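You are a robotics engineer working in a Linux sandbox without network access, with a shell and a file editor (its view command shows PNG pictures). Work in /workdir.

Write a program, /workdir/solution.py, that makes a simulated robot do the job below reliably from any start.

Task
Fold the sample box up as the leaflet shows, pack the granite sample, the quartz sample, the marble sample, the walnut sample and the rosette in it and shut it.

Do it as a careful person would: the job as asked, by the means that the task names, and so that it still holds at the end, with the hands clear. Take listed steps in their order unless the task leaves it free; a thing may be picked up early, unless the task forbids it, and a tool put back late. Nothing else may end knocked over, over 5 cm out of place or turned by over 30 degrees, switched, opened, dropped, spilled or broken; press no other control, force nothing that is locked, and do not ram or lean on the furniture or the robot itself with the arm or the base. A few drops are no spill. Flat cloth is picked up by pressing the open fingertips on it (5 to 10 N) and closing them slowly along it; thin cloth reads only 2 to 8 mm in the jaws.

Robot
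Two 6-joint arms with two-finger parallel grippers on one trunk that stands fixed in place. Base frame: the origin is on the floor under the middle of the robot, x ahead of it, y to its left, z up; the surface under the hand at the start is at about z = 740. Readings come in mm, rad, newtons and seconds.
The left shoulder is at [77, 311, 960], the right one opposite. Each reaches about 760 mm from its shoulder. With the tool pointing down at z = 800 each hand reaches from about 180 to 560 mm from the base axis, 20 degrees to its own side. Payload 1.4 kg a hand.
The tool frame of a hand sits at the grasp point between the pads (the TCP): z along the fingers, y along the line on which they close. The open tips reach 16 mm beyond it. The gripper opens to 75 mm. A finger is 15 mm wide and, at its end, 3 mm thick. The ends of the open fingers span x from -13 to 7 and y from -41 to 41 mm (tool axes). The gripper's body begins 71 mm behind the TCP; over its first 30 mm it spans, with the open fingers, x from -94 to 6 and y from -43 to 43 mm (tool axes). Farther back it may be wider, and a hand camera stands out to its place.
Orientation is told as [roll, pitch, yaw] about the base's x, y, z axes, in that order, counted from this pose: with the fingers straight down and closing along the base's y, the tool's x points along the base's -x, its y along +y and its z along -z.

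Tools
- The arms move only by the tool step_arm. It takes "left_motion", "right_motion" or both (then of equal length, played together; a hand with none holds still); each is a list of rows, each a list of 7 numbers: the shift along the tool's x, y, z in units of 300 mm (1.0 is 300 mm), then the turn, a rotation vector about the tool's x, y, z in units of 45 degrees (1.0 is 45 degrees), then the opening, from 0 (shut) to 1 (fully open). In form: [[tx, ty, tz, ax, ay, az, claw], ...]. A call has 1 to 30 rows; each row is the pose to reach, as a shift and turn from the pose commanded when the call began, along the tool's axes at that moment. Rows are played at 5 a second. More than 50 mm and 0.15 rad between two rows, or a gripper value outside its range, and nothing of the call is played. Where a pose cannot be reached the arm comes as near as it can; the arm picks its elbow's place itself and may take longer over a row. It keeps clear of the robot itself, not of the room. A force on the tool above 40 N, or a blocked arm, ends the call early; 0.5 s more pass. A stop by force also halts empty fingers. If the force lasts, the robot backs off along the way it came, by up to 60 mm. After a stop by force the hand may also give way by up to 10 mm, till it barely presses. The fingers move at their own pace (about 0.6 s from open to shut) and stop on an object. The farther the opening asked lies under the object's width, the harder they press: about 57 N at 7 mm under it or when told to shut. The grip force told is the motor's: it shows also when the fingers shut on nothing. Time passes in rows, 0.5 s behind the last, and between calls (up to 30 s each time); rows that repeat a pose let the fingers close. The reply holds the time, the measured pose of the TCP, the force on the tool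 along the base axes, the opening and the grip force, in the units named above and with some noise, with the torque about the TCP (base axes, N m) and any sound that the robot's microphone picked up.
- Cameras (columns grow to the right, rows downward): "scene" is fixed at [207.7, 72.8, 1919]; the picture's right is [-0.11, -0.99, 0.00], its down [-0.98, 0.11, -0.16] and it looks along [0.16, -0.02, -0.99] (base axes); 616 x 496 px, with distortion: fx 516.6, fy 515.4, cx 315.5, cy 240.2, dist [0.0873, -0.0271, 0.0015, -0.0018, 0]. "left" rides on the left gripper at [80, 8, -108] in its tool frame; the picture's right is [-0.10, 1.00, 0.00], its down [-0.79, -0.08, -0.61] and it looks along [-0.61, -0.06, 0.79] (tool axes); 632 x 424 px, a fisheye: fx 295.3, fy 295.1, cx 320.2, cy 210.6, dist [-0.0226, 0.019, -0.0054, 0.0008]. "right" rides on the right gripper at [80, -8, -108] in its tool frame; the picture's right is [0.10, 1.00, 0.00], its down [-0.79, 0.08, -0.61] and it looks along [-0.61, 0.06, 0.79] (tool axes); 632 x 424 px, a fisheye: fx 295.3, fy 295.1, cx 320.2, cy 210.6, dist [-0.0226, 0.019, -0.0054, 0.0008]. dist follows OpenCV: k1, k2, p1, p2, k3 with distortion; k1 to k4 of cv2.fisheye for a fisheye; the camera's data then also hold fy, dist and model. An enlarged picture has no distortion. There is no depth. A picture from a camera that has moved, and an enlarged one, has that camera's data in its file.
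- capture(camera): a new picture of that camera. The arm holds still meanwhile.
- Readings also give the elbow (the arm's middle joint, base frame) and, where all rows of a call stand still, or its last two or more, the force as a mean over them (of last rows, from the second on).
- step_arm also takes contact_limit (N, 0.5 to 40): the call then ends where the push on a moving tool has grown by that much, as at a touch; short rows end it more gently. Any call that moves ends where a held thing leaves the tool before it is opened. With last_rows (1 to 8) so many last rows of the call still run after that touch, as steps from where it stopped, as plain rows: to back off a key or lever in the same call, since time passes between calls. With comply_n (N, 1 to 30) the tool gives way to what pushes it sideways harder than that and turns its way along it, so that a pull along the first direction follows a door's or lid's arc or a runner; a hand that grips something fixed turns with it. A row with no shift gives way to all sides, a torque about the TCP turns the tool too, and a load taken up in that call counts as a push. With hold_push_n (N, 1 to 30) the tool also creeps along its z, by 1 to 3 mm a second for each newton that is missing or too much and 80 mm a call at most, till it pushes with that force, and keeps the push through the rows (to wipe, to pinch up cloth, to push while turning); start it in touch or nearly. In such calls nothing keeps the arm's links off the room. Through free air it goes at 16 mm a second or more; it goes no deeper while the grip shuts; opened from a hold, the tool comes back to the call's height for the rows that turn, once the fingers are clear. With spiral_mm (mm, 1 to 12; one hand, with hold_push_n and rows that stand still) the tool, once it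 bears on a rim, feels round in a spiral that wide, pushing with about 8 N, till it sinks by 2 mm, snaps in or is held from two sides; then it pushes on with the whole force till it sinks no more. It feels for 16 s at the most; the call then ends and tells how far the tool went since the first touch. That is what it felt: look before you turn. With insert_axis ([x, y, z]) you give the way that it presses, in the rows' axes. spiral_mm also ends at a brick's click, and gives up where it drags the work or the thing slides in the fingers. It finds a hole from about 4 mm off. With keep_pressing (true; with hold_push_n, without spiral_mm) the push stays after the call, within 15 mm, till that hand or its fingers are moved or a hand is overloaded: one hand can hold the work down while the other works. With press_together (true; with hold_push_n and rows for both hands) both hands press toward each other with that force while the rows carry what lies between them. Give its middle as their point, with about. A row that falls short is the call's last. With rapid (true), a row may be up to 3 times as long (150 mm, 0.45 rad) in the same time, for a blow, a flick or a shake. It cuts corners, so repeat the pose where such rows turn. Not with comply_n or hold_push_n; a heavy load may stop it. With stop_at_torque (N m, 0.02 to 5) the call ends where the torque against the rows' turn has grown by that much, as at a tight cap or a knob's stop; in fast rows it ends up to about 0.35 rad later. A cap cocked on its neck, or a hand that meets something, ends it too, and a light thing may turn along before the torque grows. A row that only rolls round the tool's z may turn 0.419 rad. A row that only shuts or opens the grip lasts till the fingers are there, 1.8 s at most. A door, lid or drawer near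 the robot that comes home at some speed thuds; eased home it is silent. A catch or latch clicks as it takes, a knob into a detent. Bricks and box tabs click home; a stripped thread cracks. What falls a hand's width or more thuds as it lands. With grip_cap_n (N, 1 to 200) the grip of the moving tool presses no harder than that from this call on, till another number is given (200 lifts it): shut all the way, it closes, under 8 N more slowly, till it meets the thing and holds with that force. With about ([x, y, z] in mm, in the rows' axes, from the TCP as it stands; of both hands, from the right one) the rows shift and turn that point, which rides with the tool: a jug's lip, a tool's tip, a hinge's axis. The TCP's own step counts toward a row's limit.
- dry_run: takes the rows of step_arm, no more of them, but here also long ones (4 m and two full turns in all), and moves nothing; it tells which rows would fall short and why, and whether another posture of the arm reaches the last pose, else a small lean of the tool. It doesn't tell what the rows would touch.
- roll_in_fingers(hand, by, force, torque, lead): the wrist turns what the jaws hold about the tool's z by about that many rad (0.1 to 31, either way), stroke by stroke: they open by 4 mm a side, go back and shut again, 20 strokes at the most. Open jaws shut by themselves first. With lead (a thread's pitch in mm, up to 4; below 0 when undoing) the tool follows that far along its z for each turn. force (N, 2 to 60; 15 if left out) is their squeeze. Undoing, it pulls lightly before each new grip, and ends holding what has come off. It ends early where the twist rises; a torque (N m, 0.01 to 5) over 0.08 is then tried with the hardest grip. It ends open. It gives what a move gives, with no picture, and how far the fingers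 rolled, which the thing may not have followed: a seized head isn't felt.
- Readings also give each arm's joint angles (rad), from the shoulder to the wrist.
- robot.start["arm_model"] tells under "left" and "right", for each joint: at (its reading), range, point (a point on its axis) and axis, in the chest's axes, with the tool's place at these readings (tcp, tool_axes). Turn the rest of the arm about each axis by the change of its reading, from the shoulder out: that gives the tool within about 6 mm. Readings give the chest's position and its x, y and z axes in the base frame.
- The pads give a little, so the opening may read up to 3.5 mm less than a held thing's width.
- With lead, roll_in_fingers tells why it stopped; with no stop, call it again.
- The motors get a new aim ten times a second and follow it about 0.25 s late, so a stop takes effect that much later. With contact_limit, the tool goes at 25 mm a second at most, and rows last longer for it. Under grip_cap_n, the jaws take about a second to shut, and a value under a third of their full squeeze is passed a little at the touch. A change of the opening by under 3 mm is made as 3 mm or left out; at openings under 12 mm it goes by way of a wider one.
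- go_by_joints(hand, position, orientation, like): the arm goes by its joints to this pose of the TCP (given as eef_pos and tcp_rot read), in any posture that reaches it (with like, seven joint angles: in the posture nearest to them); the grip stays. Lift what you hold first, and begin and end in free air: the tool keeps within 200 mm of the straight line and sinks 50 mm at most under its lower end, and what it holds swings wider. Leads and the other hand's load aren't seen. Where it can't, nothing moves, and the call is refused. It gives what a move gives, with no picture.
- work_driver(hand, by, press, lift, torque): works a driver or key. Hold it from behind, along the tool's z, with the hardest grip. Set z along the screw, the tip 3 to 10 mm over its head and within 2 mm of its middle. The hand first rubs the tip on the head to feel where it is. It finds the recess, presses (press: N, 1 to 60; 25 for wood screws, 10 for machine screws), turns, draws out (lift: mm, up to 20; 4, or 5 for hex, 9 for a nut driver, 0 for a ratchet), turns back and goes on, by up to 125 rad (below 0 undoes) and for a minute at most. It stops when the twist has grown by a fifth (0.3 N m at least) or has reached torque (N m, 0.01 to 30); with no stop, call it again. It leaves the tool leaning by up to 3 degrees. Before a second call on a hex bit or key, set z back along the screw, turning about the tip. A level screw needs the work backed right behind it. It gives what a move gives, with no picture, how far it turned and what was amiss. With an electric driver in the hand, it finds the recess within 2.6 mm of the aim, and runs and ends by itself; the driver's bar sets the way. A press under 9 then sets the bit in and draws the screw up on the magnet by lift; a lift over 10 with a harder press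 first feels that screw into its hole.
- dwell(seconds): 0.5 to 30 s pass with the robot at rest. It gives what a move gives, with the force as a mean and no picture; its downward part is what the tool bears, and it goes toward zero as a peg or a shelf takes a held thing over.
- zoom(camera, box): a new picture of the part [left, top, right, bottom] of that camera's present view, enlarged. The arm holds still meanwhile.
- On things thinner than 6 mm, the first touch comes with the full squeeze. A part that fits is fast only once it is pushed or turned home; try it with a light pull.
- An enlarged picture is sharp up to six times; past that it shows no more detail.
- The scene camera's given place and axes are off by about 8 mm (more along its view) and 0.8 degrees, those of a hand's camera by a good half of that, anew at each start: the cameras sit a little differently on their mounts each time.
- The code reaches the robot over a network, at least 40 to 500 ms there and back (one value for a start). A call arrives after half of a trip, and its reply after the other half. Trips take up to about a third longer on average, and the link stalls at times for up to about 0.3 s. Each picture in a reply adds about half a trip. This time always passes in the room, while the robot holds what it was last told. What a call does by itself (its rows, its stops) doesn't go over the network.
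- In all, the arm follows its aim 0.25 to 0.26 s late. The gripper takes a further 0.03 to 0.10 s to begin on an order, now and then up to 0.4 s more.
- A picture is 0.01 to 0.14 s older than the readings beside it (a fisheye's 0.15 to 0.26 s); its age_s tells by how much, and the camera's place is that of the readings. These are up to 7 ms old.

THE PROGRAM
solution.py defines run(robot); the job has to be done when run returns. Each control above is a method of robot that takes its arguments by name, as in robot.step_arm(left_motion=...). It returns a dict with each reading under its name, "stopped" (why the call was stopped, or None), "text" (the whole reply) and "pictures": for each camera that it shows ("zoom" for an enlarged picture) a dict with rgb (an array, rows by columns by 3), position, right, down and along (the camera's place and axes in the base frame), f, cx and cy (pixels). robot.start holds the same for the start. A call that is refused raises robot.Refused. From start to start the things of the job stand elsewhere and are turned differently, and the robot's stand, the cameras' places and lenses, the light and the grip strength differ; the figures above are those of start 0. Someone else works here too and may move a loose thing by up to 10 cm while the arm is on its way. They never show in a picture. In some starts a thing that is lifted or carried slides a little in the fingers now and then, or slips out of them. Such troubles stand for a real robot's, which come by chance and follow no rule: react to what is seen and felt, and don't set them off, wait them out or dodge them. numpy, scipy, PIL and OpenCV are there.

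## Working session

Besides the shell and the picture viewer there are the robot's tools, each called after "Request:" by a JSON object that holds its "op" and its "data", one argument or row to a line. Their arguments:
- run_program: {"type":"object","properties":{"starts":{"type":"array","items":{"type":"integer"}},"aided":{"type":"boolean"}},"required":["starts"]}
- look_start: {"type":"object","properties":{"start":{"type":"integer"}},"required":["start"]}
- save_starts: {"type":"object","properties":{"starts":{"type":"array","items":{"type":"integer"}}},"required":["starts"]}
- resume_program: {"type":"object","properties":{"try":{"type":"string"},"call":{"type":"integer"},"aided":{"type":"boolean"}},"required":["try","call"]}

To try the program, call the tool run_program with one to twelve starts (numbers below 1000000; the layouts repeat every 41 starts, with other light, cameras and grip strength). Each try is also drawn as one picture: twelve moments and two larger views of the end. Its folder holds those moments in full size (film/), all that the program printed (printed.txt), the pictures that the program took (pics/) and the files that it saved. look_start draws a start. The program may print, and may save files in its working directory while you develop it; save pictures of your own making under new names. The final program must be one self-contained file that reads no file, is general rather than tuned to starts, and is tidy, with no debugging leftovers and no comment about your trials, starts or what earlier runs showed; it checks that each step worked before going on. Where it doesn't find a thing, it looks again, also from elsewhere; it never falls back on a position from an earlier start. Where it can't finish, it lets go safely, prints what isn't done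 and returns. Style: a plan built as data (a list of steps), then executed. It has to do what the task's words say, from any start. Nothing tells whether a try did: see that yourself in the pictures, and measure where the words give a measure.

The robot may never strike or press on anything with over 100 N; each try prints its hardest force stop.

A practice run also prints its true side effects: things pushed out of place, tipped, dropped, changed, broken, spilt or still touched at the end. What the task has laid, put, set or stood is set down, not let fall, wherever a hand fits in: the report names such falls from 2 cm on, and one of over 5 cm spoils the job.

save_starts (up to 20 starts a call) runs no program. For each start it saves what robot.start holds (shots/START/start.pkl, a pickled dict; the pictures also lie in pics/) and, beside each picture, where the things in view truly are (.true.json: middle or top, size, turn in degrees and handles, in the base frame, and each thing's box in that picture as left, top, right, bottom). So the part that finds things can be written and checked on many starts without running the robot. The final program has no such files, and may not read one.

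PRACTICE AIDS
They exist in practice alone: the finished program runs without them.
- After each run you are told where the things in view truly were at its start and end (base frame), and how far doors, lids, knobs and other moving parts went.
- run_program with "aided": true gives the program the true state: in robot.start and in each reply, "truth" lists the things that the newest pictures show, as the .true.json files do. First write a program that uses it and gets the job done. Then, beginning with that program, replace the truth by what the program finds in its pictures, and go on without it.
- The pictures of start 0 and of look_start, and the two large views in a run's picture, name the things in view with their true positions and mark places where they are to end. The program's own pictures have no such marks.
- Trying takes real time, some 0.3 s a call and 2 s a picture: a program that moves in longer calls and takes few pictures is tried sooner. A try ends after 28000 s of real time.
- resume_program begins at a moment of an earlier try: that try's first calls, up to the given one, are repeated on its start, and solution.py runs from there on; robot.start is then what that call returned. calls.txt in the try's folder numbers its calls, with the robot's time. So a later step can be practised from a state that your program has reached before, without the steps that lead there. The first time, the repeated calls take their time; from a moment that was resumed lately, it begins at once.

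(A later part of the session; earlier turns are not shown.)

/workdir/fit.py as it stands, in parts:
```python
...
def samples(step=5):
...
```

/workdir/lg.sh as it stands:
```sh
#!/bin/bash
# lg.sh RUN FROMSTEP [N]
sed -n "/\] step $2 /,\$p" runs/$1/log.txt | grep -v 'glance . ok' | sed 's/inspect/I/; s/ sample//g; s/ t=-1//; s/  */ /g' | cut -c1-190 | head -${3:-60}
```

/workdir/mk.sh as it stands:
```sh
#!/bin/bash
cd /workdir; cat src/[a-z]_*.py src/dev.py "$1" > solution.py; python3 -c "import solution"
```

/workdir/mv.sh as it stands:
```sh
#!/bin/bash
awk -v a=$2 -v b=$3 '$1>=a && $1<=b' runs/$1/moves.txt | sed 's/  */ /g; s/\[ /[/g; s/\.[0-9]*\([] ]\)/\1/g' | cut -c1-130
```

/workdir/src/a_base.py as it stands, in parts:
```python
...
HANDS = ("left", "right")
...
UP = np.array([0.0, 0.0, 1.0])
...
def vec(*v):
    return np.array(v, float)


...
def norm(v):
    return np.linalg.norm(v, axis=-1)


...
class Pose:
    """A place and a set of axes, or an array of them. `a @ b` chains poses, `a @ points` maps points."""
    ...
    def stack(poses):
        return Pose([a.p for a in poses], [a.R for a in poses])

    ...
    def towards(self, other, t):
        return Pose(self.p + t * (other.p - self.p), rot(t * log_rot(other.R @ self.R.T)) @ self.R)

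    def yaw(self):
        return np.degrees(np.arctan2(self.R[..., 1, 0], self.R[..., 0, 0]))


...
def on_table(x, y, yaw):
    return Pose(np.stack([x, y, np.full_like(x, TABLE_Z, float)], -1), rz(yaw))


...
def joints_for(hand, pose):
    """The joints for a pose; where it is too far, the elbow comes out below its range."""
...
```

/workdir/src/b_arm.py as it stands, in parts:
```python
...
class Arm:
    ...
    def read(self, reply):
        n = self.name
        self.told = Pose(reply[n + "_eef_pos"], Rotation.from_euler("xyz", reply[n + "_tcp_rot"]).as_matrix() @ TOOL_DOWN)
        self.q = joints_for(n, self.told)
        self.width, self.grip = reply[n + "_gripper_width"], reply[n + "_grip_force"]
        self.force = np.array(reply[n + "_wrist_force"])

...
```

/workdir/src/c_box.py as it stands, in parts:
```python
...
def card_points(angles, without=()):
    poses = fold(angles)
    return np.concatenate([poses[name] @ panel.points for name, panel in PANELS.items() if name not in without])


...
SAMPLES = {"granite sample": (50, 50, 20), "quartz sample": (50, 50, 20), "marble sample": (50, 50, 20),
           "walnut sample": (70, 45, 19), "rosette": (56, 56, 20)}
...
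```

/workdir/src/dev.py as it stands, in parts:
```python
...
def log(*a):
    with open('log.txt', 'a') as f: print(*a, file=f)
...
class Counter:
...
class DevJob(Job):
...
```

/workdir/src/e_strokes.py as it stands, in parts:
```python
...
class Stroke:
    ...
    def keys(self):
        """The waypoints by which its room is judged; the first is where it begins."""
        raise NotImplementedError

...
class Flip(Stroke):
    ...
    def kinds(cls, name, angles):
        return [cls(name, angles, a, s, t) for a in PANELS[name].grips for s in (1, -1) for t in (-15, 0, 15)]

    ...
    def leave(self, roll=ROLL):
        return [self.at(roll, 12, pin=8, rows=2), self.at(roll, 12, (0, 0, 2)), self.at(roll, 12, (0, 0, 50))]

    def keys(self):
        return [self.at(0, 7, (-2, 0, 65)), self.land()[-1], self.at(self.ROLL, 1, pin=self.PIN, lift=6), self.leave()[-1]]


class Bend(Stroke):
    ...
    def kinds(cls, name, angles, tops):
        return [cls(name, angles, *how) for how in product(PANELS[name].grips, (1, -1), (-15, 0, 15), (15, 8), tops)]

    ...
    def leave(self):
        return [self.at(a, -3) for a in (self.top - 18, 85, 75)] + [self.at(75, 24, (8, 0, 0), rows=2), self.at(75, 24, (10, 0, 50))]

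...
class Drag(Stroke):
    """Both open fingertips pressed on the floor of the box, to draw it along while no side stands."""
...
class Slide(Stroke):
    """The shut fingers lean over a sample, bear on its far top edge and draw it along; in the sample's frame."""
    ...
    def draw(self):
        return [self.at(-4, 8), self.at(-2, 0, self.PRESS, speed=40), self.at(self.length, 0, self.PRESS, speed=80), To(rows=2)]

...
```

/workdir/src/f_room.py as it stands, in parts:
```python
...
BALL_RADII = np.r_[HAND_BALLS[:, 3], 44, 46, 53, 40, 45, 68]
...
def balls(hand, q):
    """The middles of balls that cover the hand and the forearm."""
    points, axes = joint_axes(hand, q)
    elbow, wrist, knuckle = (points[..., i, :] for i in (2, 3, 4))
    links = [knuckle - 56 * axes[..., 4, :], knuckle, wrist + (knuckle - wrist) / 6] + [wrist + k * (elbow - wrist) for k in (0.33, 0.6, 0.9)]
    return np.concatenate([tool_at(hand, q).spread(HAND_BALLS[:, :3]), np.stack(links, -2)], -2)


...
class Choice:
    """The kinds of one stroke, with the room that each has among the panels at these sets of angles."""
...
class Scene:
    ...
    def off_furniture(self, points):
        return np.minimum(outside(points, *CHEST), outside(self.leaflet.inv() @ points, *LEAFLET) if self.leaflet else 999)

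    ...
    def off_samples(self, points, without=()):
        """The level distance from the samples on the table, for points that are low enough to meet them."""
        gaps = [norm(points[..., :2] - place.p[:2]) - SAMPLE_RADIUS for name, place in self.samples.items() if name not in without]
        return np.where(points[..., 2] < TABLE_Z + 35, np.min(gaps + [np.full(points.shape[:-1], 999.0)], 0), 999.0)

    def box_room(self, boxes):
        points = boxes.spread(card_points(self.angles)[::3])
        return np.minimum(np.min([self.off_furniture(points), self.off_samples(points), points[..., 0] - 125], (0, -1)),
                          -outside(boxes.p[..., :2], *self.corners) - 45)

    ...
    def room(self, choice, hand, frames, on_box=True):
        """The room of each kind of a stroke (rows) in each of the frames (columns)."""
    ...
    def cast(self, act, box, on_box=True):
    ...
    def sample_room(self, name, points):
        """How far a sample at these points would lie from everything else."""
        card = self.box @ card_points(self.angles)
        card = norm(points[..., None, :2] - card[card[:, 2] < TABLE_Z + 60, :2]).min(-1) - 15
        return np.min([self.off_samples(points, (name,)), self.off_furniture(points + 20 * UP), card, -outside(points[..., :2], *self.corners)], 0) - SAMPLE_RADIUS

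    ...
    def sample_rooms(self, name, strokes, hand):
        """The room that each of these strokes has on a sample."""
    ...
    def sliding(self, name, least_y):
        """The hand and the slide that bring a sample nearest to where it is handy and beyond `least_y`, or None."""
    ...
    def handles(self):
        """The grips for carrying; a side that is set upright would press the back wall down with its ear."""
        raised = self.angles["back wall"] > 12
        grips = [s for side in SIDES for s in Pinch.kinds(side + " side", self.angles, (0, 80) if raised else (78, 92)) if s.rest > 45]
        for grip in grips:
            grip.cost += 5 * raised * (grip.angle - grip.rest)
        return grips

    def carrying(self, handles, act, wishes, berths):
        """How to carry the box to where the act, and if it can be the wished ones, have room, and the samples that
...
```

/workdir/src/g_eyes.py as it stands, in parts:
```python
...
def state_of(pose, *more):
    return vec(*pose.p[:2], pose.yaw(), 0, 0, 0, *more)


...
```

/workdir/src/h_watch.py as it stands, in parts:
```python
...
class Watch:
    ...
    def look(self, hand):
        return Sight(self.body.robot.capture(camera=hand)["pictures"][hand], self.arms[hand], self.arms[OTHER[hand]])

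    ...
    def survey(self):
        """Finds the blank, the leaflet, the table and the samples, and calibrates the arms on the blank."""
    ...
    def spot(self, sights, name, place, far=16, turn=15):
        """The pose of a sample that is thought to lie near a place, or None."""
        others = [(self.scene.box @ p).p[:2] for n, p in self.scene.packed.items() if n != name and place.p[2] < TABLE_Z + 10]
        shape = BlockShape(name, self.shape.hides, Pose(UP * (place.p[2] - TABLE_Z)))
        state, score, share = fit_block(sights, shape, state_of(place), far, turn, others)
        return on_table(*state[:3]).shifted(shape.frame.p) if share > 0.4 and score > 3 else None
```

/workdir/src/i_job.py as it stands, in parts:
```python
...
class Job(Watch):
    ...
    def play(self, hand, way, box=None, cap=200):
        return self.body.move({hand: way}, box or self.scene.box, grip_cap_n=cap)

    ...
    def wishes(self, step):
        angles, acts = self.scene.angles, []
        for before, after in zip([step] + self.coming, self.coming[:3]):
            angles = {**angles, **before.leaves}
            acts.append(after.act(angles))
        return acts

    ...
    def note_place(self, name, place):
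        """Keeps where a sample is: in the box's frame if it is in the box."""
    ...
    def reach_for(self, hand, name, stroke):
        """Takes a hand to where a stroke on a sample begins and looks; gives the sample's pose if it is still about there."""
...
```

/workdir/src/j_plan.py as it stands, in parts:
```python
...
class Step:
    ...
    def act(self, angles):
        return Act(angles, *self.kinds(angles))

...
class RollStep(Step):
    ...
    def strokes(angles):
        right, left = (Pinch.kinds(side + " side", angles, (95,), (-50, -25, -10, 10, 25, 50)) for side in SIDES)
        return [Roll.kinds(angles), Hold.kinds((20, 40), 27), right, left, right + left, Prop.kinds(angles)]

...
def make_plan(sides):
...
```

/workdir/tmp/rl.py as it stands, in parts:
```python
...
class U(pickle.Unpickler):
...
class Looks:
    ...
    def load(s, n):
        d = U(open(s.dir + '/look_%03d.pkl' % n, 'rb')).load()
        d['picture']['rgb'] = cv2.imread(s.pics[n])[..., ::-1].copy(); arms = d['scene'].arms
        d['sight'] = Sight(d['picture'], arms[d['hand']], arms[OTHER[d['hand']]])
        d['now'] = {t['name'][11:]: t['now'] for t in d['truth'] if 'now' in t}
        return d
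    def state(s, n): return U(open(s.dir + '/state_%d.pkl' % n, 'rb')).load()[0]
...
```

```bash
cd /workdir; ./lg.sh 114_start70 24 70; grep -n "hunt" runs/114_start70/log.txt | cut -c1-200; grep -n -B3 -A3 "force" runs/114_start7[036]/log.txt | cut -c1-200
```

```text
[570 cpu=261] step 24 pack the granite
 carry r Pinch 89 [ 423. -157. -163.] -> [ 303. -122. -73.]
 #578 I x1 box [ 304. -124. -73.] err 0,1/-0.5
 slide granite () False
 carry r Pinch 89 [ 304. -124. -73.] -> [ 334. -159. -73.]
 #585 I x1 box [ 334. -161. -74.] err -0,0/0.1
 #587 spot gra None None [206.0, 55.0, 750.0]
 #600 hunt mar [424. 56. 9.] qua [521. 108. 39.] wal [497. 217. -58.] gra [203. 66. 35.] ros [282. 110. 22.]
 slide granite () True
[600 cpu=283] step 24 pack the granite (try 2)
 slide granite () False
 slide granite () False
 slide granite () False
 carry r Pinch 89 [ 334. -161. -74.] -> [ 364. -161. -44.]
 #608 I x1 box [ 362. -164. -44.] err -0,1/-0.4
 slide marble (np.float64(175.69065034263366),) False
 #611 spot qua [-11.4 0.3] err [-9.3 -0.5] [523.0, 91.0, 750.0]
 #614 spot qua [ 3.9 -4.2] err [-7.2 -1.4] [493.0, 112.0, 750.0]
 slide quartz (np.float64(228.2657310874022),) True
[614 cpu=290] step 24 pack the granite (try 3)
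 slide granite () False
 slide granite () False
 slide granite () False
 slide marble (np.float64(175.69065034263366),) False
 #616 spot qua [-3.3 -4.5] err [-10.5 -5.9] [493.0, 112.0, 750.0]
 #619 spot qua [4.7 0.7] err [-5.2 -0.6] [372.0, 197.0, 750.0]
 slide quartz (np.float64(247.45792906072302),) True
[619 cpu=292] step 24 pack the granite (try 4)
 slide granite () False
 slide granite () False
 slide granite () False
 slide marble (np.float64(175.69065034263366),) False
 #621 spot ros [-4.1 -1.4] err [-4. 0.7] [286.0, 99.0, 750.0]
 #624 spot ros [-1.1 1. ] err [-4.1 0.4] [318.0, 123.0, 750.0]
 slide rosette (np.float64(230.24863582252823),) True
[624 cpu=295] step 24 pack the granite (try 5)
 <625 step_arm ['l'] 4 rows: None | left hand out of reach, approached as far as the arm can: row 2 (row 2>
 <627 step_arm ['l'] 2 rows: None | left hand out of reach, approached as far as the arm can: row 1 (row 1>
 #628 spot gra [-4.1 -7.8] err [-4.5 -3. ] [206.0, 55.0, 750.0]
 slide granite () True
[628 cpu=295] step 24 pack the granite (try 6)
 <629 step_arm ['l'] 3 rows: None | left hand out of reach, approached as far as the arm can: row 1 (row 1>
 <631 step_arm ['l'] 2 rows: None | left hand out of reach, approached as far as the arm can: row 1 (row 1>
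 #632 spot gra [0.3 0.4] err [-4.2 -2.6] [206.0, 55.0, 750.0]
 slide granite () True
[632 cpu=296] step 24 pack the granite (try 7)
 <635 step_arm ['l'] 2 rows: None | left hand out of reach, approached as far as the arm can: row 1 (row 1>
 #636 spot gra [-0.1 0.1] err [-4.3 -2.5] [206.0, 55.0, 750.0]
 slide granite () True
[636 cpu=296] step 24 pack the granite (try 8)
 <639 step_arm ['l'] 2 rows: None | left hand out of reach, approached as far as the arm can: row 1 (row 1>
 #640 spot gra [-0.1 -0.1] err [-4.4 -2.6] [206.0, 55.0, 750.0]
 slide granite () True
[640 cpu=297] step 24 pack the granite (try 9)
 <643 step_arm ['l'] 2 rows: None | left hand out of reach, approached as far as the arm can: row 1 (row 1>
 #644 spot gra [0.3 0.2] err [-4.1 -2.4] [206.0, 55.0, 750.0]
 slide granite () True
[644 cpu=298] step 24 pack the granite (try 10)
 <647 step_arm ['l'] 2 rows: None | left hand out of reach, approached as far as the arm can: row 1 (row 1>
 #648 spot gra [-0.1 -0.1] err [-4.3 -2.5] [206.0, 55.0, 750.0]
 slide granite () True
[648 cpu=298] step 24 pack the granite (try 11)
 <651 step_arm ['l'] 2 rows: None | left hand out of reach, approached as far as the arm can: row 1 (row 1>
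 #652 spot gra [-0.2 -0.2] err [-4.5 -2.8] [206.0, 55.0, 750.0]
 slide granite () True
[652 cpu=299] step 24 pack the granite (try 12)
 <655 step_arm ['l'] 2 rows: None | left hand out of reach, approached as far as the arm can: row 1 (row 1>
 #656 spot gra [-0.2 -0.2] err [-4.7 -3. ] [206.0, 55.0, 750.0]
 slide granite () True
[656 cpu=299] step 25 pack the quartz
1:  #63 hunt ros [284. 107.  21.] gra [250.  20. -50.] qua [521. 107.  39.] mar [427.  53.   9.] wal [500. 215. -58.]
188:  #600 hunt mar [424.  56.   9.] qua [521. 108.  39.] wal [497. 217. -58.] gra [203.  66.  35.] ros [282. 110.  22.]
265:  #721 hunt gra [203.  64.  37.] wal [498. 215. -58.] ros [312. 138.  22.]
runs/114_start70/log.txt-7-[73 t=-1 cpu=22] step 0 fold the left side up (try 2)
runs/114_start70/log.txt-8-  #75 glance r ok moved -1,0/-0.5 err 0,0/-0.3
runs/114_start70/log.txt-9-  begin r Flip(side=-1,tilt=0,span=52)
runs/114_start70/log.txt:10:    <78 step_arm ['r'] 4 rows: stopped in row 4 (right hand): the force on the tool passed  | >
runs/114_start70/log.txt-11-  #84 inspect x1 box [ 292. -210.  158.] err 1,-0/-0.2 LS=9(9)
runs/114_start70/log.txt-12-[84 t=-1 cpu=24] step 0 fold the left side up (try 3)
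runs/114_start70/log.txt-13-  #86 glance r ok moved -1,-0/-0.4 err -0,-0/-0.7
--
runs/114_start70/log.txt-31-[130 t=-1 cpu=45] step 3 fold the right side up
runs/114_start70/log.txt-32-  #132 glance r ok moved -1,-0/-0.0 err 1,2/-0.0
runs/114_start70/log.txt-33-  begin r Bend(top=124,widt=51,side=-1,tilt=0,rest=18,stri=0,lean=15,dept=15)
runs/114_start70/log.txt:34:    <133 step_arm ['r'] 30 rows: stopped in row 6 (right hand): the force on the tool passed  | >
runs/114_start70/log.txt-35-  #139 inspect x1 box [ 412. -308. -157.] err 2,0/-0.2 RS=48(48)
runs/114_start70/log.txt-36-[139 t=-1 cpu=48] step 5 crease the right side well
runs/114_start70/log.txt-37-  #141 glance r ok moved -1,1/-0.3 err 1,1/-0.5
--
runs/114_start73/log.txt-57-[193 t=-1 cpu=52] step 9 crease the right lid wing
runs/114_start73/log.txt-58-  #195 glance r ok moved 2,1/-0.1 err 1,3/0.4
runs/114_start73/log.txt-59-  begin r Bend(top=124,widt=43,side=-1,tilt=0,rest=21,stri=0,lean=15,dept=15)
runs/114_start73/log.txt:60:    <196 step_arm ['r'] 30 rows: stopped in row 13 (right hand): the force on the tool passed | >
runs/114_start73/log.txt-61-  #202 inspect x1 box [ 367. -208. -162.] err 1,2/0.9 RW=46
runs/114_start73/log.txt-62-[202 t=-1 cpu=54] step 9 crease the right lid wing (try 2)
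runs/114_start73/log.txt-63-  #204 glance r ok moved 2,1/0.1 err 3,3/1.0
--
runs/114_start76/log.txt-159-  #476 glance l ok moved 0,3/0.1 err 1,3/0.1
runs/114_start76/log.txt-160-  begin l Roll(side=1,alon=42,tilt=-12,rest=37) Hold(pres=27)
runs/114_start76/log.txt-161-    <494 step_arm ['l'] 6 rows: stopped in row 6 (left hand): the held thing left the tool;  | >
runs/114_start76/log.txt:162:    <498 step_arm ['l'] 6 rows: stopped in row 6 (left hand): the force on the tool passed i | >
runs/114_start76/log.txt-163-    <508 step_arm ['l'] 1 rows: None | heard: click, click>
runs/114_start76/log.txt-164-  #523 inspect x2 box [ 411.  -91. -165.] err -0,2/0.5 FW=90(90) WT=79(79) IW=100(100) BW=41(40) RS=89(89) RFE=90(90) RBE=84(85) LS=89(89) LFE=90(90) LBE=87
runs/114_start76/log.txt-165-[523 t=-1 cpu=250] step 24 pack the granite sample
```

```bash
cd /workdir; sed -n '625,632p' runs/114_start70/calls.txt | cut -c1-300; grep -n "stopped" runs/114_start75/log.txt | cut -c1-130 | head -30; ./lg.sh 114_start75 23 14 | grep -v stopped; cd tmp; python3 - <<'E'
from rl import *
import time
L=Looks('114_start72'); job=L.state(179); sc=job.scene
print(sc.box_room(sc.box), sc.corners, sc.leaflet.p, sc.edge)
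H=Choice(sc.handles(),sc.angles)
for h in HANDS:
    r=sc.room(H,h,sc.box[None])[:,0]; print(h,np.sort(r)[::-1][:8].round(1),(H.clear>0).sum())
    for i in np.argsort(-r)[:3]: s=H.strokes[i]; print('  ',s.name,s.side,s.tilt,s.angle,joints_for(h,sc.box@H.poses[i])[-1].round())
step=make_plan(['right','left'])[6]; act=step.act(sc.angles)
t=time.time(); print(sc.carrying(sc.handles(),act,[],{}),time.time()-t)
t=time.time(); print(sc.carrying(Drag.kinds(),act,[],{}),time.time()-t)
L=Looks('114_start70'); job=L.state(632); sc=job.scene
h,s=sc.sliding('granite sample',-999); p=sc.samples['granite sample']; print(h,s.length,p.R@s.way,p.R@s.R, sc.sample_rooms('granite sample',[s],h))
for k in s.keys():
    q=joints_for(h,p@k.pose); b=balls(h,q); print(q.round(),(sc.off_furniture(b)-BALL_RADII).round(), b[(sc.off_furniture(b)-BALL_RADII).argmin()].round())
E
```

```text
625 1598.5 s step_arm
626 1599.8 s dwell
627 1600.7 s step_arm
628 1600.8 s capture
629 1602.4 s step_arm
630 1603.7 s dwell
631 1604.5 s step_arm
632 1604.7 s capture
175:    <528 step_arm ['l'] 6 rows: stopped in row 6 (left hand): the arm was blocked (hand on s | >
176:    <530 step_arm ['l'] 10 rows: stopped in row 10 (left hand): the arm was blocked (hand on  | >
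177:    <532 step_arm ['l'] 12 rows: stopped in row 12 (left hand): the arm was blocked (hand on  | >
178:    <534 step_arm ['l'] 12 rows: stopped in row 12 (left hand): the arm was blocked (hand on  | >
179:    <536 step_arm ['l'] 12 rows: stopped in row 12 (left hand): the arm was blocked (hand on  | >
180:    <538 step_arm ['l'] 12 rows: stopped in row 12 (left hand): the arm was blocked (hand on  | >
181:    <540 step_arm ['l'] 12 rows: stopped in row 12 (left hand): the arm was blocked (hand on  | >
182:    <542 step_arm ['l'] 12 rows: stopped in row 12 (left hand): the arm was blocked (hand on  | >
183:    <556 step_arm ['l'] 3 rows: stopped in row 3 (left hand): the arm was blocked (hand on s | >
184:    <559 step_arm ['l'] 10 rows: stopped in row 10 (left hand): the arm was blocked (hand on  | >
185:    <562 step_arm ['l'] 10 rows: stopped in row 10 (left hand): the arm was blocked (hand on  | >
186:    <565 step_arm ['l'] 10 rows: stopped in row 10 (left hand): the arm was blocked (hand on  | >
187:    <568 step_arm ['l'] 10 rows: stopped in row 10 (left hand): the arm was blocked (hand on  | >
188:    <571 step_arm ['l'] 10 rows: stopped in row 10 (left hand): the arm was blocked (hand on  | >
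189:    <574 step_arm ['l'] 10 rows: stopped in row 10 (left hand): the arm was blocked (hand on  | >
190:    <577 step_arm ['l'] 10 rows: stopped in row 10 (left hand): the arm was blocked (hand on  | >
191:    <580 step_arm ['l'] 10 rows: stopped in row 10 (left hand): the arm was blocked (hand on  | >
192:    <583 step_arm ['l'] 10 rows: stopped in row 10 (left hand): the arm was blocked (hand on  | >
193:    <586 step_arm ['l'] 10 rows: stopped in row 10 (left hand): the arm was blocked (hand on  | >
194:    <589 step_arm ['l'] 10 rows: stopped in row 10 (left hand): the arm was blocked (hand on  | >
195:    <592 step_arm ['l'] 10 rows: stopped in row 10 (left hand): the arm was blocked (hand on  | >
196:    <595 step_arm ['l'] 10 rows: stopped in row 10 (left hand): the arm was blocked (hand on  | >
197:    <598 step_arm ['l'] 10 rows: stopped in row 10 (left hand): the arm was blocked (hand on  | >
198:    <601 step_arm ['l'] 10 rows: stopped in row 10 (left hand): the arm was blocked (hand on  | >
207:    <652 step_arm ['l'] 6 rows: stopped in row 6 (left hand): the held thing left the tool;  | >
[497 cpu=193] step 23 roll the inner wall in
 carry r Pinch 61 [ 368. -108. -21.] -> [ 428. -178. -156.]
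 #505 I x1 box [ 429. -177. -155.] err 1,-2/0.5
 begin l Roll(side=-1,alon=-42,tilt=0,rest=37) Hold(pres=27)
13.293702917558846 (array([ 230., -815.]), array([920., 360.])) [ 686. -240.  740.] 230.0
left [  4.1  -6.7 -14.6 -34.4 -38.2 -49.4 -57.3 -57.9] 128
   left side -1 -15 78 [-70.  71.  42.  50.  -9. 113.]
   left side -1 -15 78 [-74.  66.  51.  46. -10. 110.]
   left side 1 30 78 [-67.  73.  36.  46. -21. -61.]
right [25. 25. 25. 25. 25. 25. 25. 25.] 128
   right side -1 15 78 [-42.  19. 131.  26. -18. -35.]
   right side -1 0 78 [-37.  28. 118.  41. -10. -33.]
   right side -1 -15 92 [-26.  34. 112.  47.   7. -20.]
None 1.4002888202667236
None 0.7134063243865967
left 40 [0.9 0.4 0. ] [[-0.4  0.4 -0.8]
 [ 0.9  0.2 -0.3]
 [-0.  -0.9 -0.5]] [5.5]
[-42.  50.  99.  69.  53.  44.] [ 50.  34.  45.   9.  31.  95.  41.  60.   5. 137. 102. 125. 127. 130. 137.] [199.  53. 886.]
[-42.  58.  98.  62.  53.  44.] [ 55.  39.  50.  47.  52. 121.  41.  94.   7. 140. 102. 123. 112. 108. 113.] [199.  53. 836.]
[-36.  62.  89.  73.  49.  52.] [ 94.  78.  89.  71.  85. 154.  82. 122.  47. 151. 143. 170. 149. 128. 112.] [240.  70. 836.]
[-38.  52.  94.  76.  51.  49.] [ 77.  61.  72.  34.  57. 118.  68.  81.  32. 164. 129. 156. 149. 141. 136.] [226.  64. 891.]
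```

```bash
cd /workdir/tmp; python3 - <<'E'
from rl import *
import time
L=Looks('114_start72'); job=L.state(179); sc=job.scene
step=make_plan(['right','left'])[6]; act=step.act(sc.angles)
here = vec(*sc.box.p[:2], sc.box.yaw())
cells = np.stack(np.meshgrid(30.0 * np.arange(-11, 12), 35.0 * np.arange(-12, 13), 15.0 * np.arange(24), indexing="ij"), -1) + here
boxes = on_table(*np.moveaxis(cells, -1, 0))
free = (np.abs(cells[..., 0] - 420) < 200) & (np.abs(cells[..., 1] + 50) < 330)
br=np.full(free.shape,-99.); br[free]=sc.box_room(boxes[free])
print({n:p.p[:2].round() for n,p in sc.samples.items()})
for k in (22,23,0,1,2): print(k, cells[11,12,k,2]); print(br[8:16,11:19,k].round().astype(int))
pts=sc.box@card_points(sc.angles)[::3]; print(sc.off_furniture(pts).min(), sc.off_samples(pts).min(), pts[:,0].min()-125)
E
cd ..; ./mv.sh 114_start75 518 606 | head -60
```

```text
{'granite sample': array([303.,  10.]), 'rosette': array([316., 204.]), 'marble sample': array([478., 129.]), 'walnut sample': array([473.,  36.]), 'quartz sample': array([589.,  35.])}
22 235.85065172519222
[[-99 -88 -88 -88 -88 -88 -88 -88]
 [-99 -58 -58 -58 -58 -58 -58 -58]
 [-99 -28 -28 -28 -28 -28 -28 -28]
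 [-99   2   2   2   2   2  -3 -35]
 [-99  32  26  23  21  19 -13 -36]
 [-99   9  -2  -4  -6  -7 -24 -29]
 [-99 -12 -13 -19 -21 -22 -23 -34]
 [-99 -27 -28 -32 -36 -37 -38 -39]]
23 250.85065172519222
[[-99 -89 -89 -89 -89 -89 -89 -89]
 [-99 -59 -59 -59 -59 -59 -59 -59]
 [-99 -29 -29 -29 -29 -29 -29 -29]
 [-99   1   1   1   1   1   1 -11]
 [-99   0  -2  -4  -5  -6  -8 -20]
 [-99 -16 -18 -19 -20 -21 -22 -26]
 [-99 -31 -33 -34 -35 -36 -37 -39]
 [-99 -46 -48 -49 -50 -51 -52 -54]]
0 -94.14934827480776
[[-99 -77 -77 -77 -77 -77 -77 -77]
 [-99 -47 -47 -47 -47 -47 -47 -47]
 [-99 -17 -17 -17 -17 -17 -17 -17]
 [-99  13  13  13  13  13  11   6]
 [-99  -5  -6  -7  -8  -9 -11 -12]
 [-99 -20 -21 -22 -23 -24 -26 -27]
 [-99 -34 -36 -37 -38 -39 -41 -42]
 [-99 -49 -51 -52 -53 -54 -56 -54]]
1 -79.14934827480776
[[-99 -84 -84 -84 -84 -84 -84 -84]
 [-99 -54 -54 -54 -54 -54 -54 -54]
 [-99 -24 -24 -24 -24 -24 -24 -30]
 [-99   6   6   6   6   6  -2 -23]
 [-99  -2  -4  -5  -6  -8  -9 -31]
 [-99 -18 -19 -20 -21 -23 -24 -33]
 [-99 -33 -34 -35 -36 -38 -39 -40]
 [-99 -48 -49 -50 -51 -53 -54 -55]]
2 -64.14934827480776
[[-99 -91 -91 -91 -91 -91 -91 -91]
 [-99 -61 -61 -61 -61 -61 -61 -61]
 [-99 -31 -31 -31 -31 -31 -32 -33]
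 [-99  -1  -1  -1  -1 -11 -27 -37]
 [-99   3   0  -2  -4  -5 -32 -36]
 [-99 -15 -16 -17 -19 -20 -24 -28]
 [-99 -30 -31 -32 -34 -35 -36 -37]
 [-99 -45 -46 -47 -49 -50 -51 -50]]
23.19363003859131 214.04126802857473 13.293702917558846
518 r tip [96 26 33 ] goal [93 25 32] F [2 2 1] w 2.5/0 g 59 
519 r tip [109 25 91] goal [108 25 91] F [0 -1 -3 ] w 44.3/44 g 0 
521 r tip [-91 26 27] goal [-93 25 32] F [-7 2 10] w 2.5/0 g 56 
522 l tip [-43 -59 53] goal [-42 -65 47] F [0 0 7] w 49.0/48 g 2 
523 r tip [-105 24 88] goal [-106 25 91] F [6 -0 -1] w 44.3/44 g 0 
525 r tip [70 105 96 ] goal [68 109 99] F [-0 3 0 ] w 0.0/0 g 45 
526 l tip [-42 -53 51] goal [-42 -66 50] F [-0 0 12] w 39.2/38 g 4 
528 l tip [-49 -48 61] goal [-49 -48 61] F [-0 0 1] w 36.4/37 g 1 stopped in row 6 (left hand): the arm was blocked (hand on somet
530 l tip [-49 -52 65] goal [-49 -52 65] F [-0 0 0] w 36.4/38 g 0 stopped in row 10 (left hand): the arm was blocked (hand on some
532 l tip [-52 -56 68] goal [-52 -56 68] F [0 0 0] w 36.4/38 g 0 stopped in row 12 (left hand): the arm was blocked (hand on somet
534 l tip [-55 -60 70] goal [-55 -60 70] F [-1 0 0] w 36.4/38 g 0 stopped in row 12 (left hand): the arm was blocked (hand on some
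536 l tip [-55 -63 70] goal [-55 -63 70] F [-0 0 0 ] w 36.4/38 g 0 stopped in row 12 (left hand): the arm was blocked (hand on som
538 l tip [-56 -65 68] goal [-56 -65 68] F [-0 0 0] w 36.4/38 g 1 stopped in row 12 (left hand): the arm was blocked (hand on some
540 l tip [-57 -67 69] goal [-57 -67 69] F [-1 1 0] w 36.4/38 g 0 stopped in row 12 (left hand): the arm was blocked (hand on some
542 l tip [-57 -70 68] goal [-57 -70 68] F [-1 1 0] w 36.4/38 g 0 stopped in row 12 (left hand): the arm was blocked (hand on some
544 l tip [-47 -76 56] goal [-42 -66 61] F [-3 -2 14] w 36.7/38 g 2 
546 l tip [-46 -72 55] goal [-42 -66 50] F [-3 -0 16] w 36.7/38 g 2 
548 l tip [-46 -72 55] goal [-42 -66 49] F [-3 -1 16] w 36.7/38 g 2 
550 l tip [-45 -71 55 ] goal [-42 -66 49] F [-2 -3 15] w 36.7/38 g 2 
552 l tip [-45 -71 54] goal [-42 -66 49] F [-3 -2 16] w 36.7/38 g 2 
554 l tip [-45 -67 48] goal [-42 -77 16] F [-0 -3 26] w 0.0/0 g 45 
555 l tip [-45 -67 48] goal [-42 -77 16] F [-0 -5 27] w 0.0/0 g 46 
556 l tip [-50 -62 63 ] goal [-50 -62 63 ] F [-0 1 1] w 0.0/0 g 45 stopped in row 3 (left hand): the arm was blocked (hand on some
558 l tip [-49 -62 62] goal [-50 -62 63 ] F [-0 -0 3] w 0.0/0 g 45 
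559 l tip [-50 -63 62] goal [-50 -63 62] F [0 -0 2] w 0.0/0 g 45 stopped in row 10 (left hand): the arm was blocked (hand on somet
561 l tip [-50 -63 62] goal [-50 -63 62] F [0 0 3 ] w 0.0/0 g 45 
562 l tip [-50 -64 63] goal [-50 -64 63] F [-0 0 2] w 0.0/0 g 45 stopped in row 10 (left hand): the arm was blocked (hand on somet
564 l tip [-50 -64 62] goal [-50 -64 63] F [-0 -0 2] w 0.0/0 g 45 
565 l tip [-50 -65 63] goal [-50 -65 63] F [-0 -2 1] w 0.0/0 g 45 stopped in row 10 (left hand): the arm was blocked (hand on some
567 l tip [-49 -65 62] goal [-50 -65 63] F [-0 -4 3] w 0.0/0 g 46 
568 l tip [-50 -65 62] goal [-50 -65 62] F [-0 0 1] w 0.0/0 g 45 stopped in row 10 (left hand): the arm was blocked (hand on somet
570 l tip [-49 -65 62] goal [-50 -65 62] F [-0 -1 2] w 0.0/0 g 46 
571 l tip [-49 -66 62] goal [-49 -66 62] F [-0 -0 1] w 0.0/0 g 45 stopped in row 10 (left hand): the arm was blocked (hand on some
573 l tip [-49 -65 61] goal [-49 -66 62] F [0 -0 3 ] w 0.0/0 g 45 
574 l tip [-49 -65 62] goal [-49 -65 62] F [0 -0 2] w 0.0/0 g 46 stopped in row 10 (left hand): the arm was blocked (hand on somet
576 l tip [-49 -64 61] goal [-49 -65 62] F [-0 -0 3] w 0.0/0 g 45 
577 l tip [-49 -65 62] goal [-49 -65 62] F [1 -0 3] w 0.0/0 g 46 stopped in row 10 (left hand): the arm was blocked (hand on somet
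579 l tip [-49 -65 61] goal [-49 -65 62] F [-0 0 3] w 0.0/0 g 45 
580 l tip [-49 -66 61] goal [-49 -66 61] F [-0 1 2] w 0.0/0 g 45 stopped in row 10 (left hand): the arm was blocked (hand on somet
582 l tip [-49 -65 60] goal [-49 -66 61] F [0 -1 3] w 0.0/0 g 45 
583 l tip [-49 -66 61] goal [-49 -66 61] F [0 -2 3] w 0.0/0 g 45 stopped in row 10 (left hand): the arm was blocked (hand on somet
585 l tip [-49 -65 60] goal [-49 -66 61] F [-0 -3 4 ] w 0.0/0 g 45 
586 l tip [-49 -66 61] goal [-49 -66 61] F [-0 -0 1] w 0.0/0 g 46 stopped in row 10 (left hand): the arm was blocked (hand on some
588 l tip [-49 -65 60] goal [-49 -66 61] F [0 -1 2] w 0.0/0 g 45 
589 l tip [-49 -66 61] goal [-49 -66 61] F [0 -2 2] w 0.0/0 g 45 stopped in row 10 (left hand): the arm was blocked (hand on somet
591 l tip [-49 -65 60] goal [-49 -66 61] F [0 -2 2] w 0.0/0 g 45 
592 l tip [-49 -67 60] goal [-49 -67 60] F [-0 -2 1] w 0.0/0 g 45 stopped in row 10 (left hand): the arm was blocked (hand on some
594 l tip [-49 -66 59] goal [-49 -67 60] F [-0 -4 2 ] w 0.0/0 g 46 
595 l tip [-49 -67 60] goal [-49 -67 60] F [0 0 2] w 0.0/0 g 45 stopped in row 10 (left hand): the arm was blocked (hand on someth
597 l tip [-49 -66 59] goal [-49 -67 60] F [-0 -0 3] w 0.0/0 g 45 
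598 l tip [-50 -67 60] goal [-50 -67 60] F [-0 -3 1] w 0.0/0 g 45 stopped in row 10 (left hand): the arm was blocked (hand on some
600 l tip [-49 -66 59] goal [-50 -67 60] F [-1 -3 2] w 0.0/0 g 45 
601 l tip [-50 -66 60] goal [-50 -66 60] F [-0 2 2] w 0.0/0 g 45 stopped in row 10 (left hand): the arm was blocked (hand on somet
603 r tip [123 152 109] goal [123 152 109] F [-2 1 -0] w 0.0/0 g 45 
604 l tip [-40 -86 77] goal [-42 -81 96] F [-3 11 0] w 69.5/70 g 0 
```

```bash
cd /workdir; grep -c "out of reach" runs/109_start*/log.txt runs/114_start*/log.txt | grep -v ":0"; grep -n "begin . Roll" runs/114_start*/log.txt | cut -c1-100; python3 tmp/roll2.py 114; cd tmp; python3 - <<'E'
from rl import *
import re
for run in ['114_start%d'%s for s in (65,66,68,69,70,71,73,75,76,77,78)]:
    L=Looks(run); last={}; txt=open(L.dir+'/log.txt').read(); steps=[(int(a),b) for a,b in re.findall(r'\[(\d+) t=[^\]]*\] step (\d+)',txt)]
    out=[]
    for n in L.calls:
        d=U(open(L.dir+'/look_%03d.pkl'%n,'rb')).load()
        for t in d['truth']:
            if t['name'] in SAMPLES:
                c=np.array(t['centre']); nm=t['name']
                if nm in last and norm(c-last[nm][1])>12 and c[2]<751 and last[nm][1][2]<751: out.append('%s %d-%d step%s %s->%s'%(nm[:3],last[nm][0],n,([b for a,b in steps if a<n] or [0])[-1],last[nm][1][:2].astype(int),c[:2].astype(int)))
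                last[nm]=(n,c)
    print(run,'; '.join(out[:5]))
E
```

```text
runs/109_start46/log.txt:1
runs/109_start54/log.txt:1
runs/109_start55/log.txt:5
runs/109_start62/log.txt:1
runs/109_start63/log.txt:3
runs/114_start65/log.txt:1
runs/114_start69/log.txt:6
runs/114_start70/log.txt:10
runs/114_start73/log.txt:2
runs/114_start75/log.txt:2
runs/114_start77/log.txt:1
runs/114_start78/log.txt:5
runs/114_start65/log.txt:192:  begin l Roll(side=-1,alon=-58,tilt=0,rest=39) Hold(pres=27)
runs/114_start66/log.txt:165:  begin l Roll(side=1,alon=58,tilt=0,rest=39) Hold(pres=27)
runs/114_start68/log.txt:176:  begin l Roll(side=-1,alon=-42,tilt=12,rest=39) Hold(pres=27)
runs/114_start69/log.txt:165:  begin l Roll(side=-1,alon=-58,tilt=12,rest=40) Hold(pres=27)
runs/114_start70/log.txt:176:  begin l Roll(side=-1,alon=-58,tilt=0,rest=37) Hold(pres=27)
runs/114_start71/log.txt:163:  begin l Roll(side=-1,alon=-58,tilt=0,rest=38) Hold(pres=27)
runs/114_start73/log.txt:167:  begin l Roll(side=-1,alon=-58,tilt=0,rest=37) Hold(pres=27)
runs/114_start75/log.txt:174:  begin l Roll(side=-1,alon=-42,tilt=0,rest=37) Hold(pres=27)
runs/114_start75/log.txt:206:  begin l Roll(side=-1,alon=-42,tilt=12,rest=47) Hold(pres=27)
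runs/114_start76/log.txt:160:  begin l Roll(side=1,alon=42,tilt=-12,rest=37) Hold(pres=27)
runs/114_start77/log.txt:161:  begin l Roll(side=-1,alon=-58,tilt=0,rest=39) Hold(pres=27)
runs/114_start78/log.txt:185:  begin l Roll(side=-1,alon=-58,tilt=12,rest=38) Hold(pres=27)
114_65 l -1 -58   0  420 -104 -154 | beak  70/1.00/r13 push 193/0.58/r17 [  74. -130. -122.] palm 115/0.90/r16 | shift [-13.   7.] cc OK
114_66 l  1  58   0  397  -65 -170 | beak  35/1.00/r37 push 119/1.00/r32 [ -30.  -43. -107.] palm  93/0.87/r17 | shift [-8. 13.] HHcc OK
114_68 l -1 -42  12  431 -139 -145 | beak  69/1.00/r21 push 181/0.69/r32 [  47. -117. -130.] palm 121/0.82/r24 | shift [-3.  2.] cc OK
114_69 l -1 -58  12  408 -100 -149 | beak  61/1.00/r13 push 177/0.74/r24 [  59. -121. -115.] palm 107/0.92/r24 | shift [-4.  3.] cc OK
114_70 l -1 -58   0  429 -166 -162 | beak  79/1.00/r10 push 223/0.41/r10 [  90. -143. -146.] palm 140/0.81/r10 | shift [  3. -10.] cc OK
114_71 l -1 -58   0  426 -140 -154 | beak  74/1.00/r16 push 200/0.52/r19 [  70. -133. -133.] palm 126/0.84/r19 | shift [ 1. -0.] cc OK
114_73 l -1 -58   0  416 -102 -155 | beak  69/1.00/r12 push 193/0.57/r15 [  76. -131. -121.] palm 114/0.91/r15 | shift [1. 6.] cc OK
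114_75 l -1 -42   0  429 -177 -155 | beak  78/1.00/r19 push 206/0.49/r22 [  64. -133. -144.] palm 135/0.79/r17 | shift [-21.  52.] BBBBBBBBBBBBBBBBBBBBBBBB FAIL
114_75 l -1 -42  12  411 -144 -149 | beak  67/1.00/r19 push 181/0.69/r30 [  51. -119. -127.] palm 118/0.84/r29 | shift [-0.  1.] Hcc OK
114_76 l  1  42 -12  398  -74 -165 | beak  34/1.00/r45 push 124/0.97/r30 [ -27.  -51. -110.] palm  97/0.86/r16 | shift [-8. 20.] Hcc OK
114_77 l -1 -58   0  395 -115 -155 | beak  68/1.00/r15 push 186/0.63/r19 [  68. -127. -118.] palm 110/0.92/r19 | shift [  1. -20.] Hcc OK
114_78 l -1 -58  12  429 -155 -144 | beak  71/1.00/r22 push 185/0.65/r33 [  46. -117. -135.] palm 125/0.80/r16 | shift [-0. -2.] HHcc OK
114_start65 gra 686-689 step24 [554  64]->[517  72]; wal 735-738 step27 [589 206]->[480 221]
114_start66 gra 543-546 step24 [610 139]->[518  95]; qua 641-644 step25 [341 273]->[290 271]; ros 703-706 step28 [626 302]->[475 312]
114_start68 wal 623-626 step27 [619  23]->[506 127]; ros 642-645 step28 [671 132]->[520 154]
114_start69 
114_start70 gra 572-578 step24 [250  13]->[206  55]; qua 611-614 step24 [523  91]->[493 112]; qua 616-619 step24 [493 112]->[372 197]; ros 621-624 step24 [286  99]->[318 123]
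114_start71 qua 635-638 step25 [592 104]->[504 221]
114_start73 mar 540-543 step24 [615 224]->[470 255]
114_start75 
114_start76 qua 547-550 step25 [684 137]->[560 218]; mar 566-573 step26 [565 126]->[511 155]
114_start77 gra 335-344 step17 [451  88]->[518  49]; ros 620-623 step28 [568 -20]->[483 102]
114_start78 
```

```bash
cd /workdir; ./mv.sh 114_start70 570 578; cd tmp; python3 - <<'E'
from rl import *
L=Looks('114_start70'); job=L.state(570); sc=job.scene
plan=make_plan(['left','right']); step=plan[26]; job.coming=plan[27:]
act=step.act(sc.angles); print(sc.cast(act,sc.box).score, sc.box_room(sc.box))
legs=sc.carrying(sc.handles(),act,job.wishes(step),{})
for h,hd,boxes in legs:
    for a,b in zip(boxes,boxes[1:]):
        print(state_of(b)[:3].round(), sc.box_room(b).round(), [sc.off_samples(a.towards(b,t)@card_points(sc.angles)).min().round() for t in (0,.25,.5,.75,1)])
print(len(card_points(sc.angles)))
L=Looks('114_start70'); job=L.state(632); sc=job.scene; name='granite sample'
place, slides = sc.samples[name], Slide.kinds(name)
ways = place.p + np.array([place.R @ s.way * s.length for s in slides])[:, None] * np.linspace(0.2, 1, 5)[:, None]
free = sc.sample_room(name, ways).min(1) > min(0, sc.sample_room(name, place.p) - 1)
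print(sc.sample_room(name, place.p), {n:p.p[:2].round() for n,p in sc.samples.items()}, state_of(sc.box)[:3])
for hand in HANDS:
    ch=Choice(slides); r0=sc.room(ch,hand,place[None],False)[:,0]; r=sc.sample_rooms(name,slides,hand)
    for i in np.flatnonzero(r0>3):
        s=slides[i]; w=place.R@s.way
        if s.length in(75,): print(hand[0],round(np.degrees(np.arctan2(w[1],w[0]))),s.length,'lean',round(np.degrees(np.arccos(-s.R[2,2]))),(90,-90)[i%2],r0[i].round(),r[i].round(),free[i-8],free[i])
E
```

```text
574 r tip [87 -164 30] goal [86 -164 32] F [-0 -0 0] w 2.3/0 g 53 
575 r tip [-98 18 92] goal [-97 18 92] F [-0 0 -0] w 44.1/44 g 0 
-99.0 60.490069203332865
[ 423. -157. -148.] 43.0 [np.float64(79.0), np.float64(74.0), np.float64(68.0), np.float64(62.0), np.float64(56.0)]
[ 393. -157. -133.] 48.0 [np.float64(56.0), np.float64(49.0), np.float64(45.0), np.float64(45.0), np.float64(47.0)]
[ 393. -157. -118.] 28.0 [np.float64(47.0), np.float64(50.0), np.float64(54.0), np.float64(59.0), np.float64(64.0)]
[ 363. -157. -103.] 44.0 [np.float64(64.0), np.float64(72.0), np.float64(64.0), np.float64(53.0), np.float64(45.0)]
[ 333. -157.  -88.] 43.0 [np.float64(45.0), np.float64(39.0), np.float64(37.0), np.float64(38.0), np.float64(43.0)]
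[ 303. -122.  -73.] 15.0 [np.float64(43.0), np.float64(39.0), np.float64(32.0), np.float64(24.0), np.float64(15.0)]
990
-10.382675704925731 {'marble sample': array([424.,  56.]), 'walnut sample': array([497., 217.]), 'quartz sample': array([359., 209.]), 'rosette': array([309., 134.]), 'granite sample': array([200.,  59.])} [ 362.4 -164.4  -44.2]
l 38 75 lean 62 90 6.0 1.0 True False
l 23 75 lean 62 90 5.0 4.0 True False
r -37 75 lean 62 -90 7.0 -57.0 True True
```

```bash
cd /workdir; ./mv.sh 114_start70 0 0; cat > exp/e62.py <<'E'
def run(robot):
    job = DevJob(Counter(robot)); job.survey(); sc = job.scene
    for name, lean, press in (('granite sample', 40, 6), ('marble sample', 55, 6), ('walnut sample', 25, 5), ('rosette', 40, 9), ('quartz sample', 40, 4)):
        place = sc.samples[name]; slides = [Slide(name, h, 60, lean, c) for h in range(0, 360, 15) for c in (90, -90)]
        for s in slides:
            s.edge, s.PRESS = UP * SAMPLES[name][2] + 8 * s.way, press
            s.touch = vec(0, 3 * np.sign(-s.R[2, 1]), 16)
        ways = place.p + np.array([place.R @ s.way * s.length for s in slides])[:, None] * np.linspace(0.2, 1, 5)[:, None]
        r = np.minimum(sc.sample_rooms(name, slides, 'left'), sc.sample_room(name, ways).min(1) + 10); s = slides[r.argmax()]
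        if r.max() < 3: print(name, 'no room'); continue
        place = job.reach_for('left', name, s); a = [t['centre'] for t in job.truth if t['name'] == name]
        job.play('left', s.draw(), place); F = job.arms['left'].force; job.play('left', s.leave(), place)
        job.note_place(name, job.spot([job.look('left')], name, place @ Pose(s.way * 30), 45, 45)); b = [t['centre'] for t in job.truth if t['name'] == name]
        print(name, lean, press, place.R @ s.way * 60, a, b, F)
E
./mk.sh exp/e62.py
```

```text
(no output)
```

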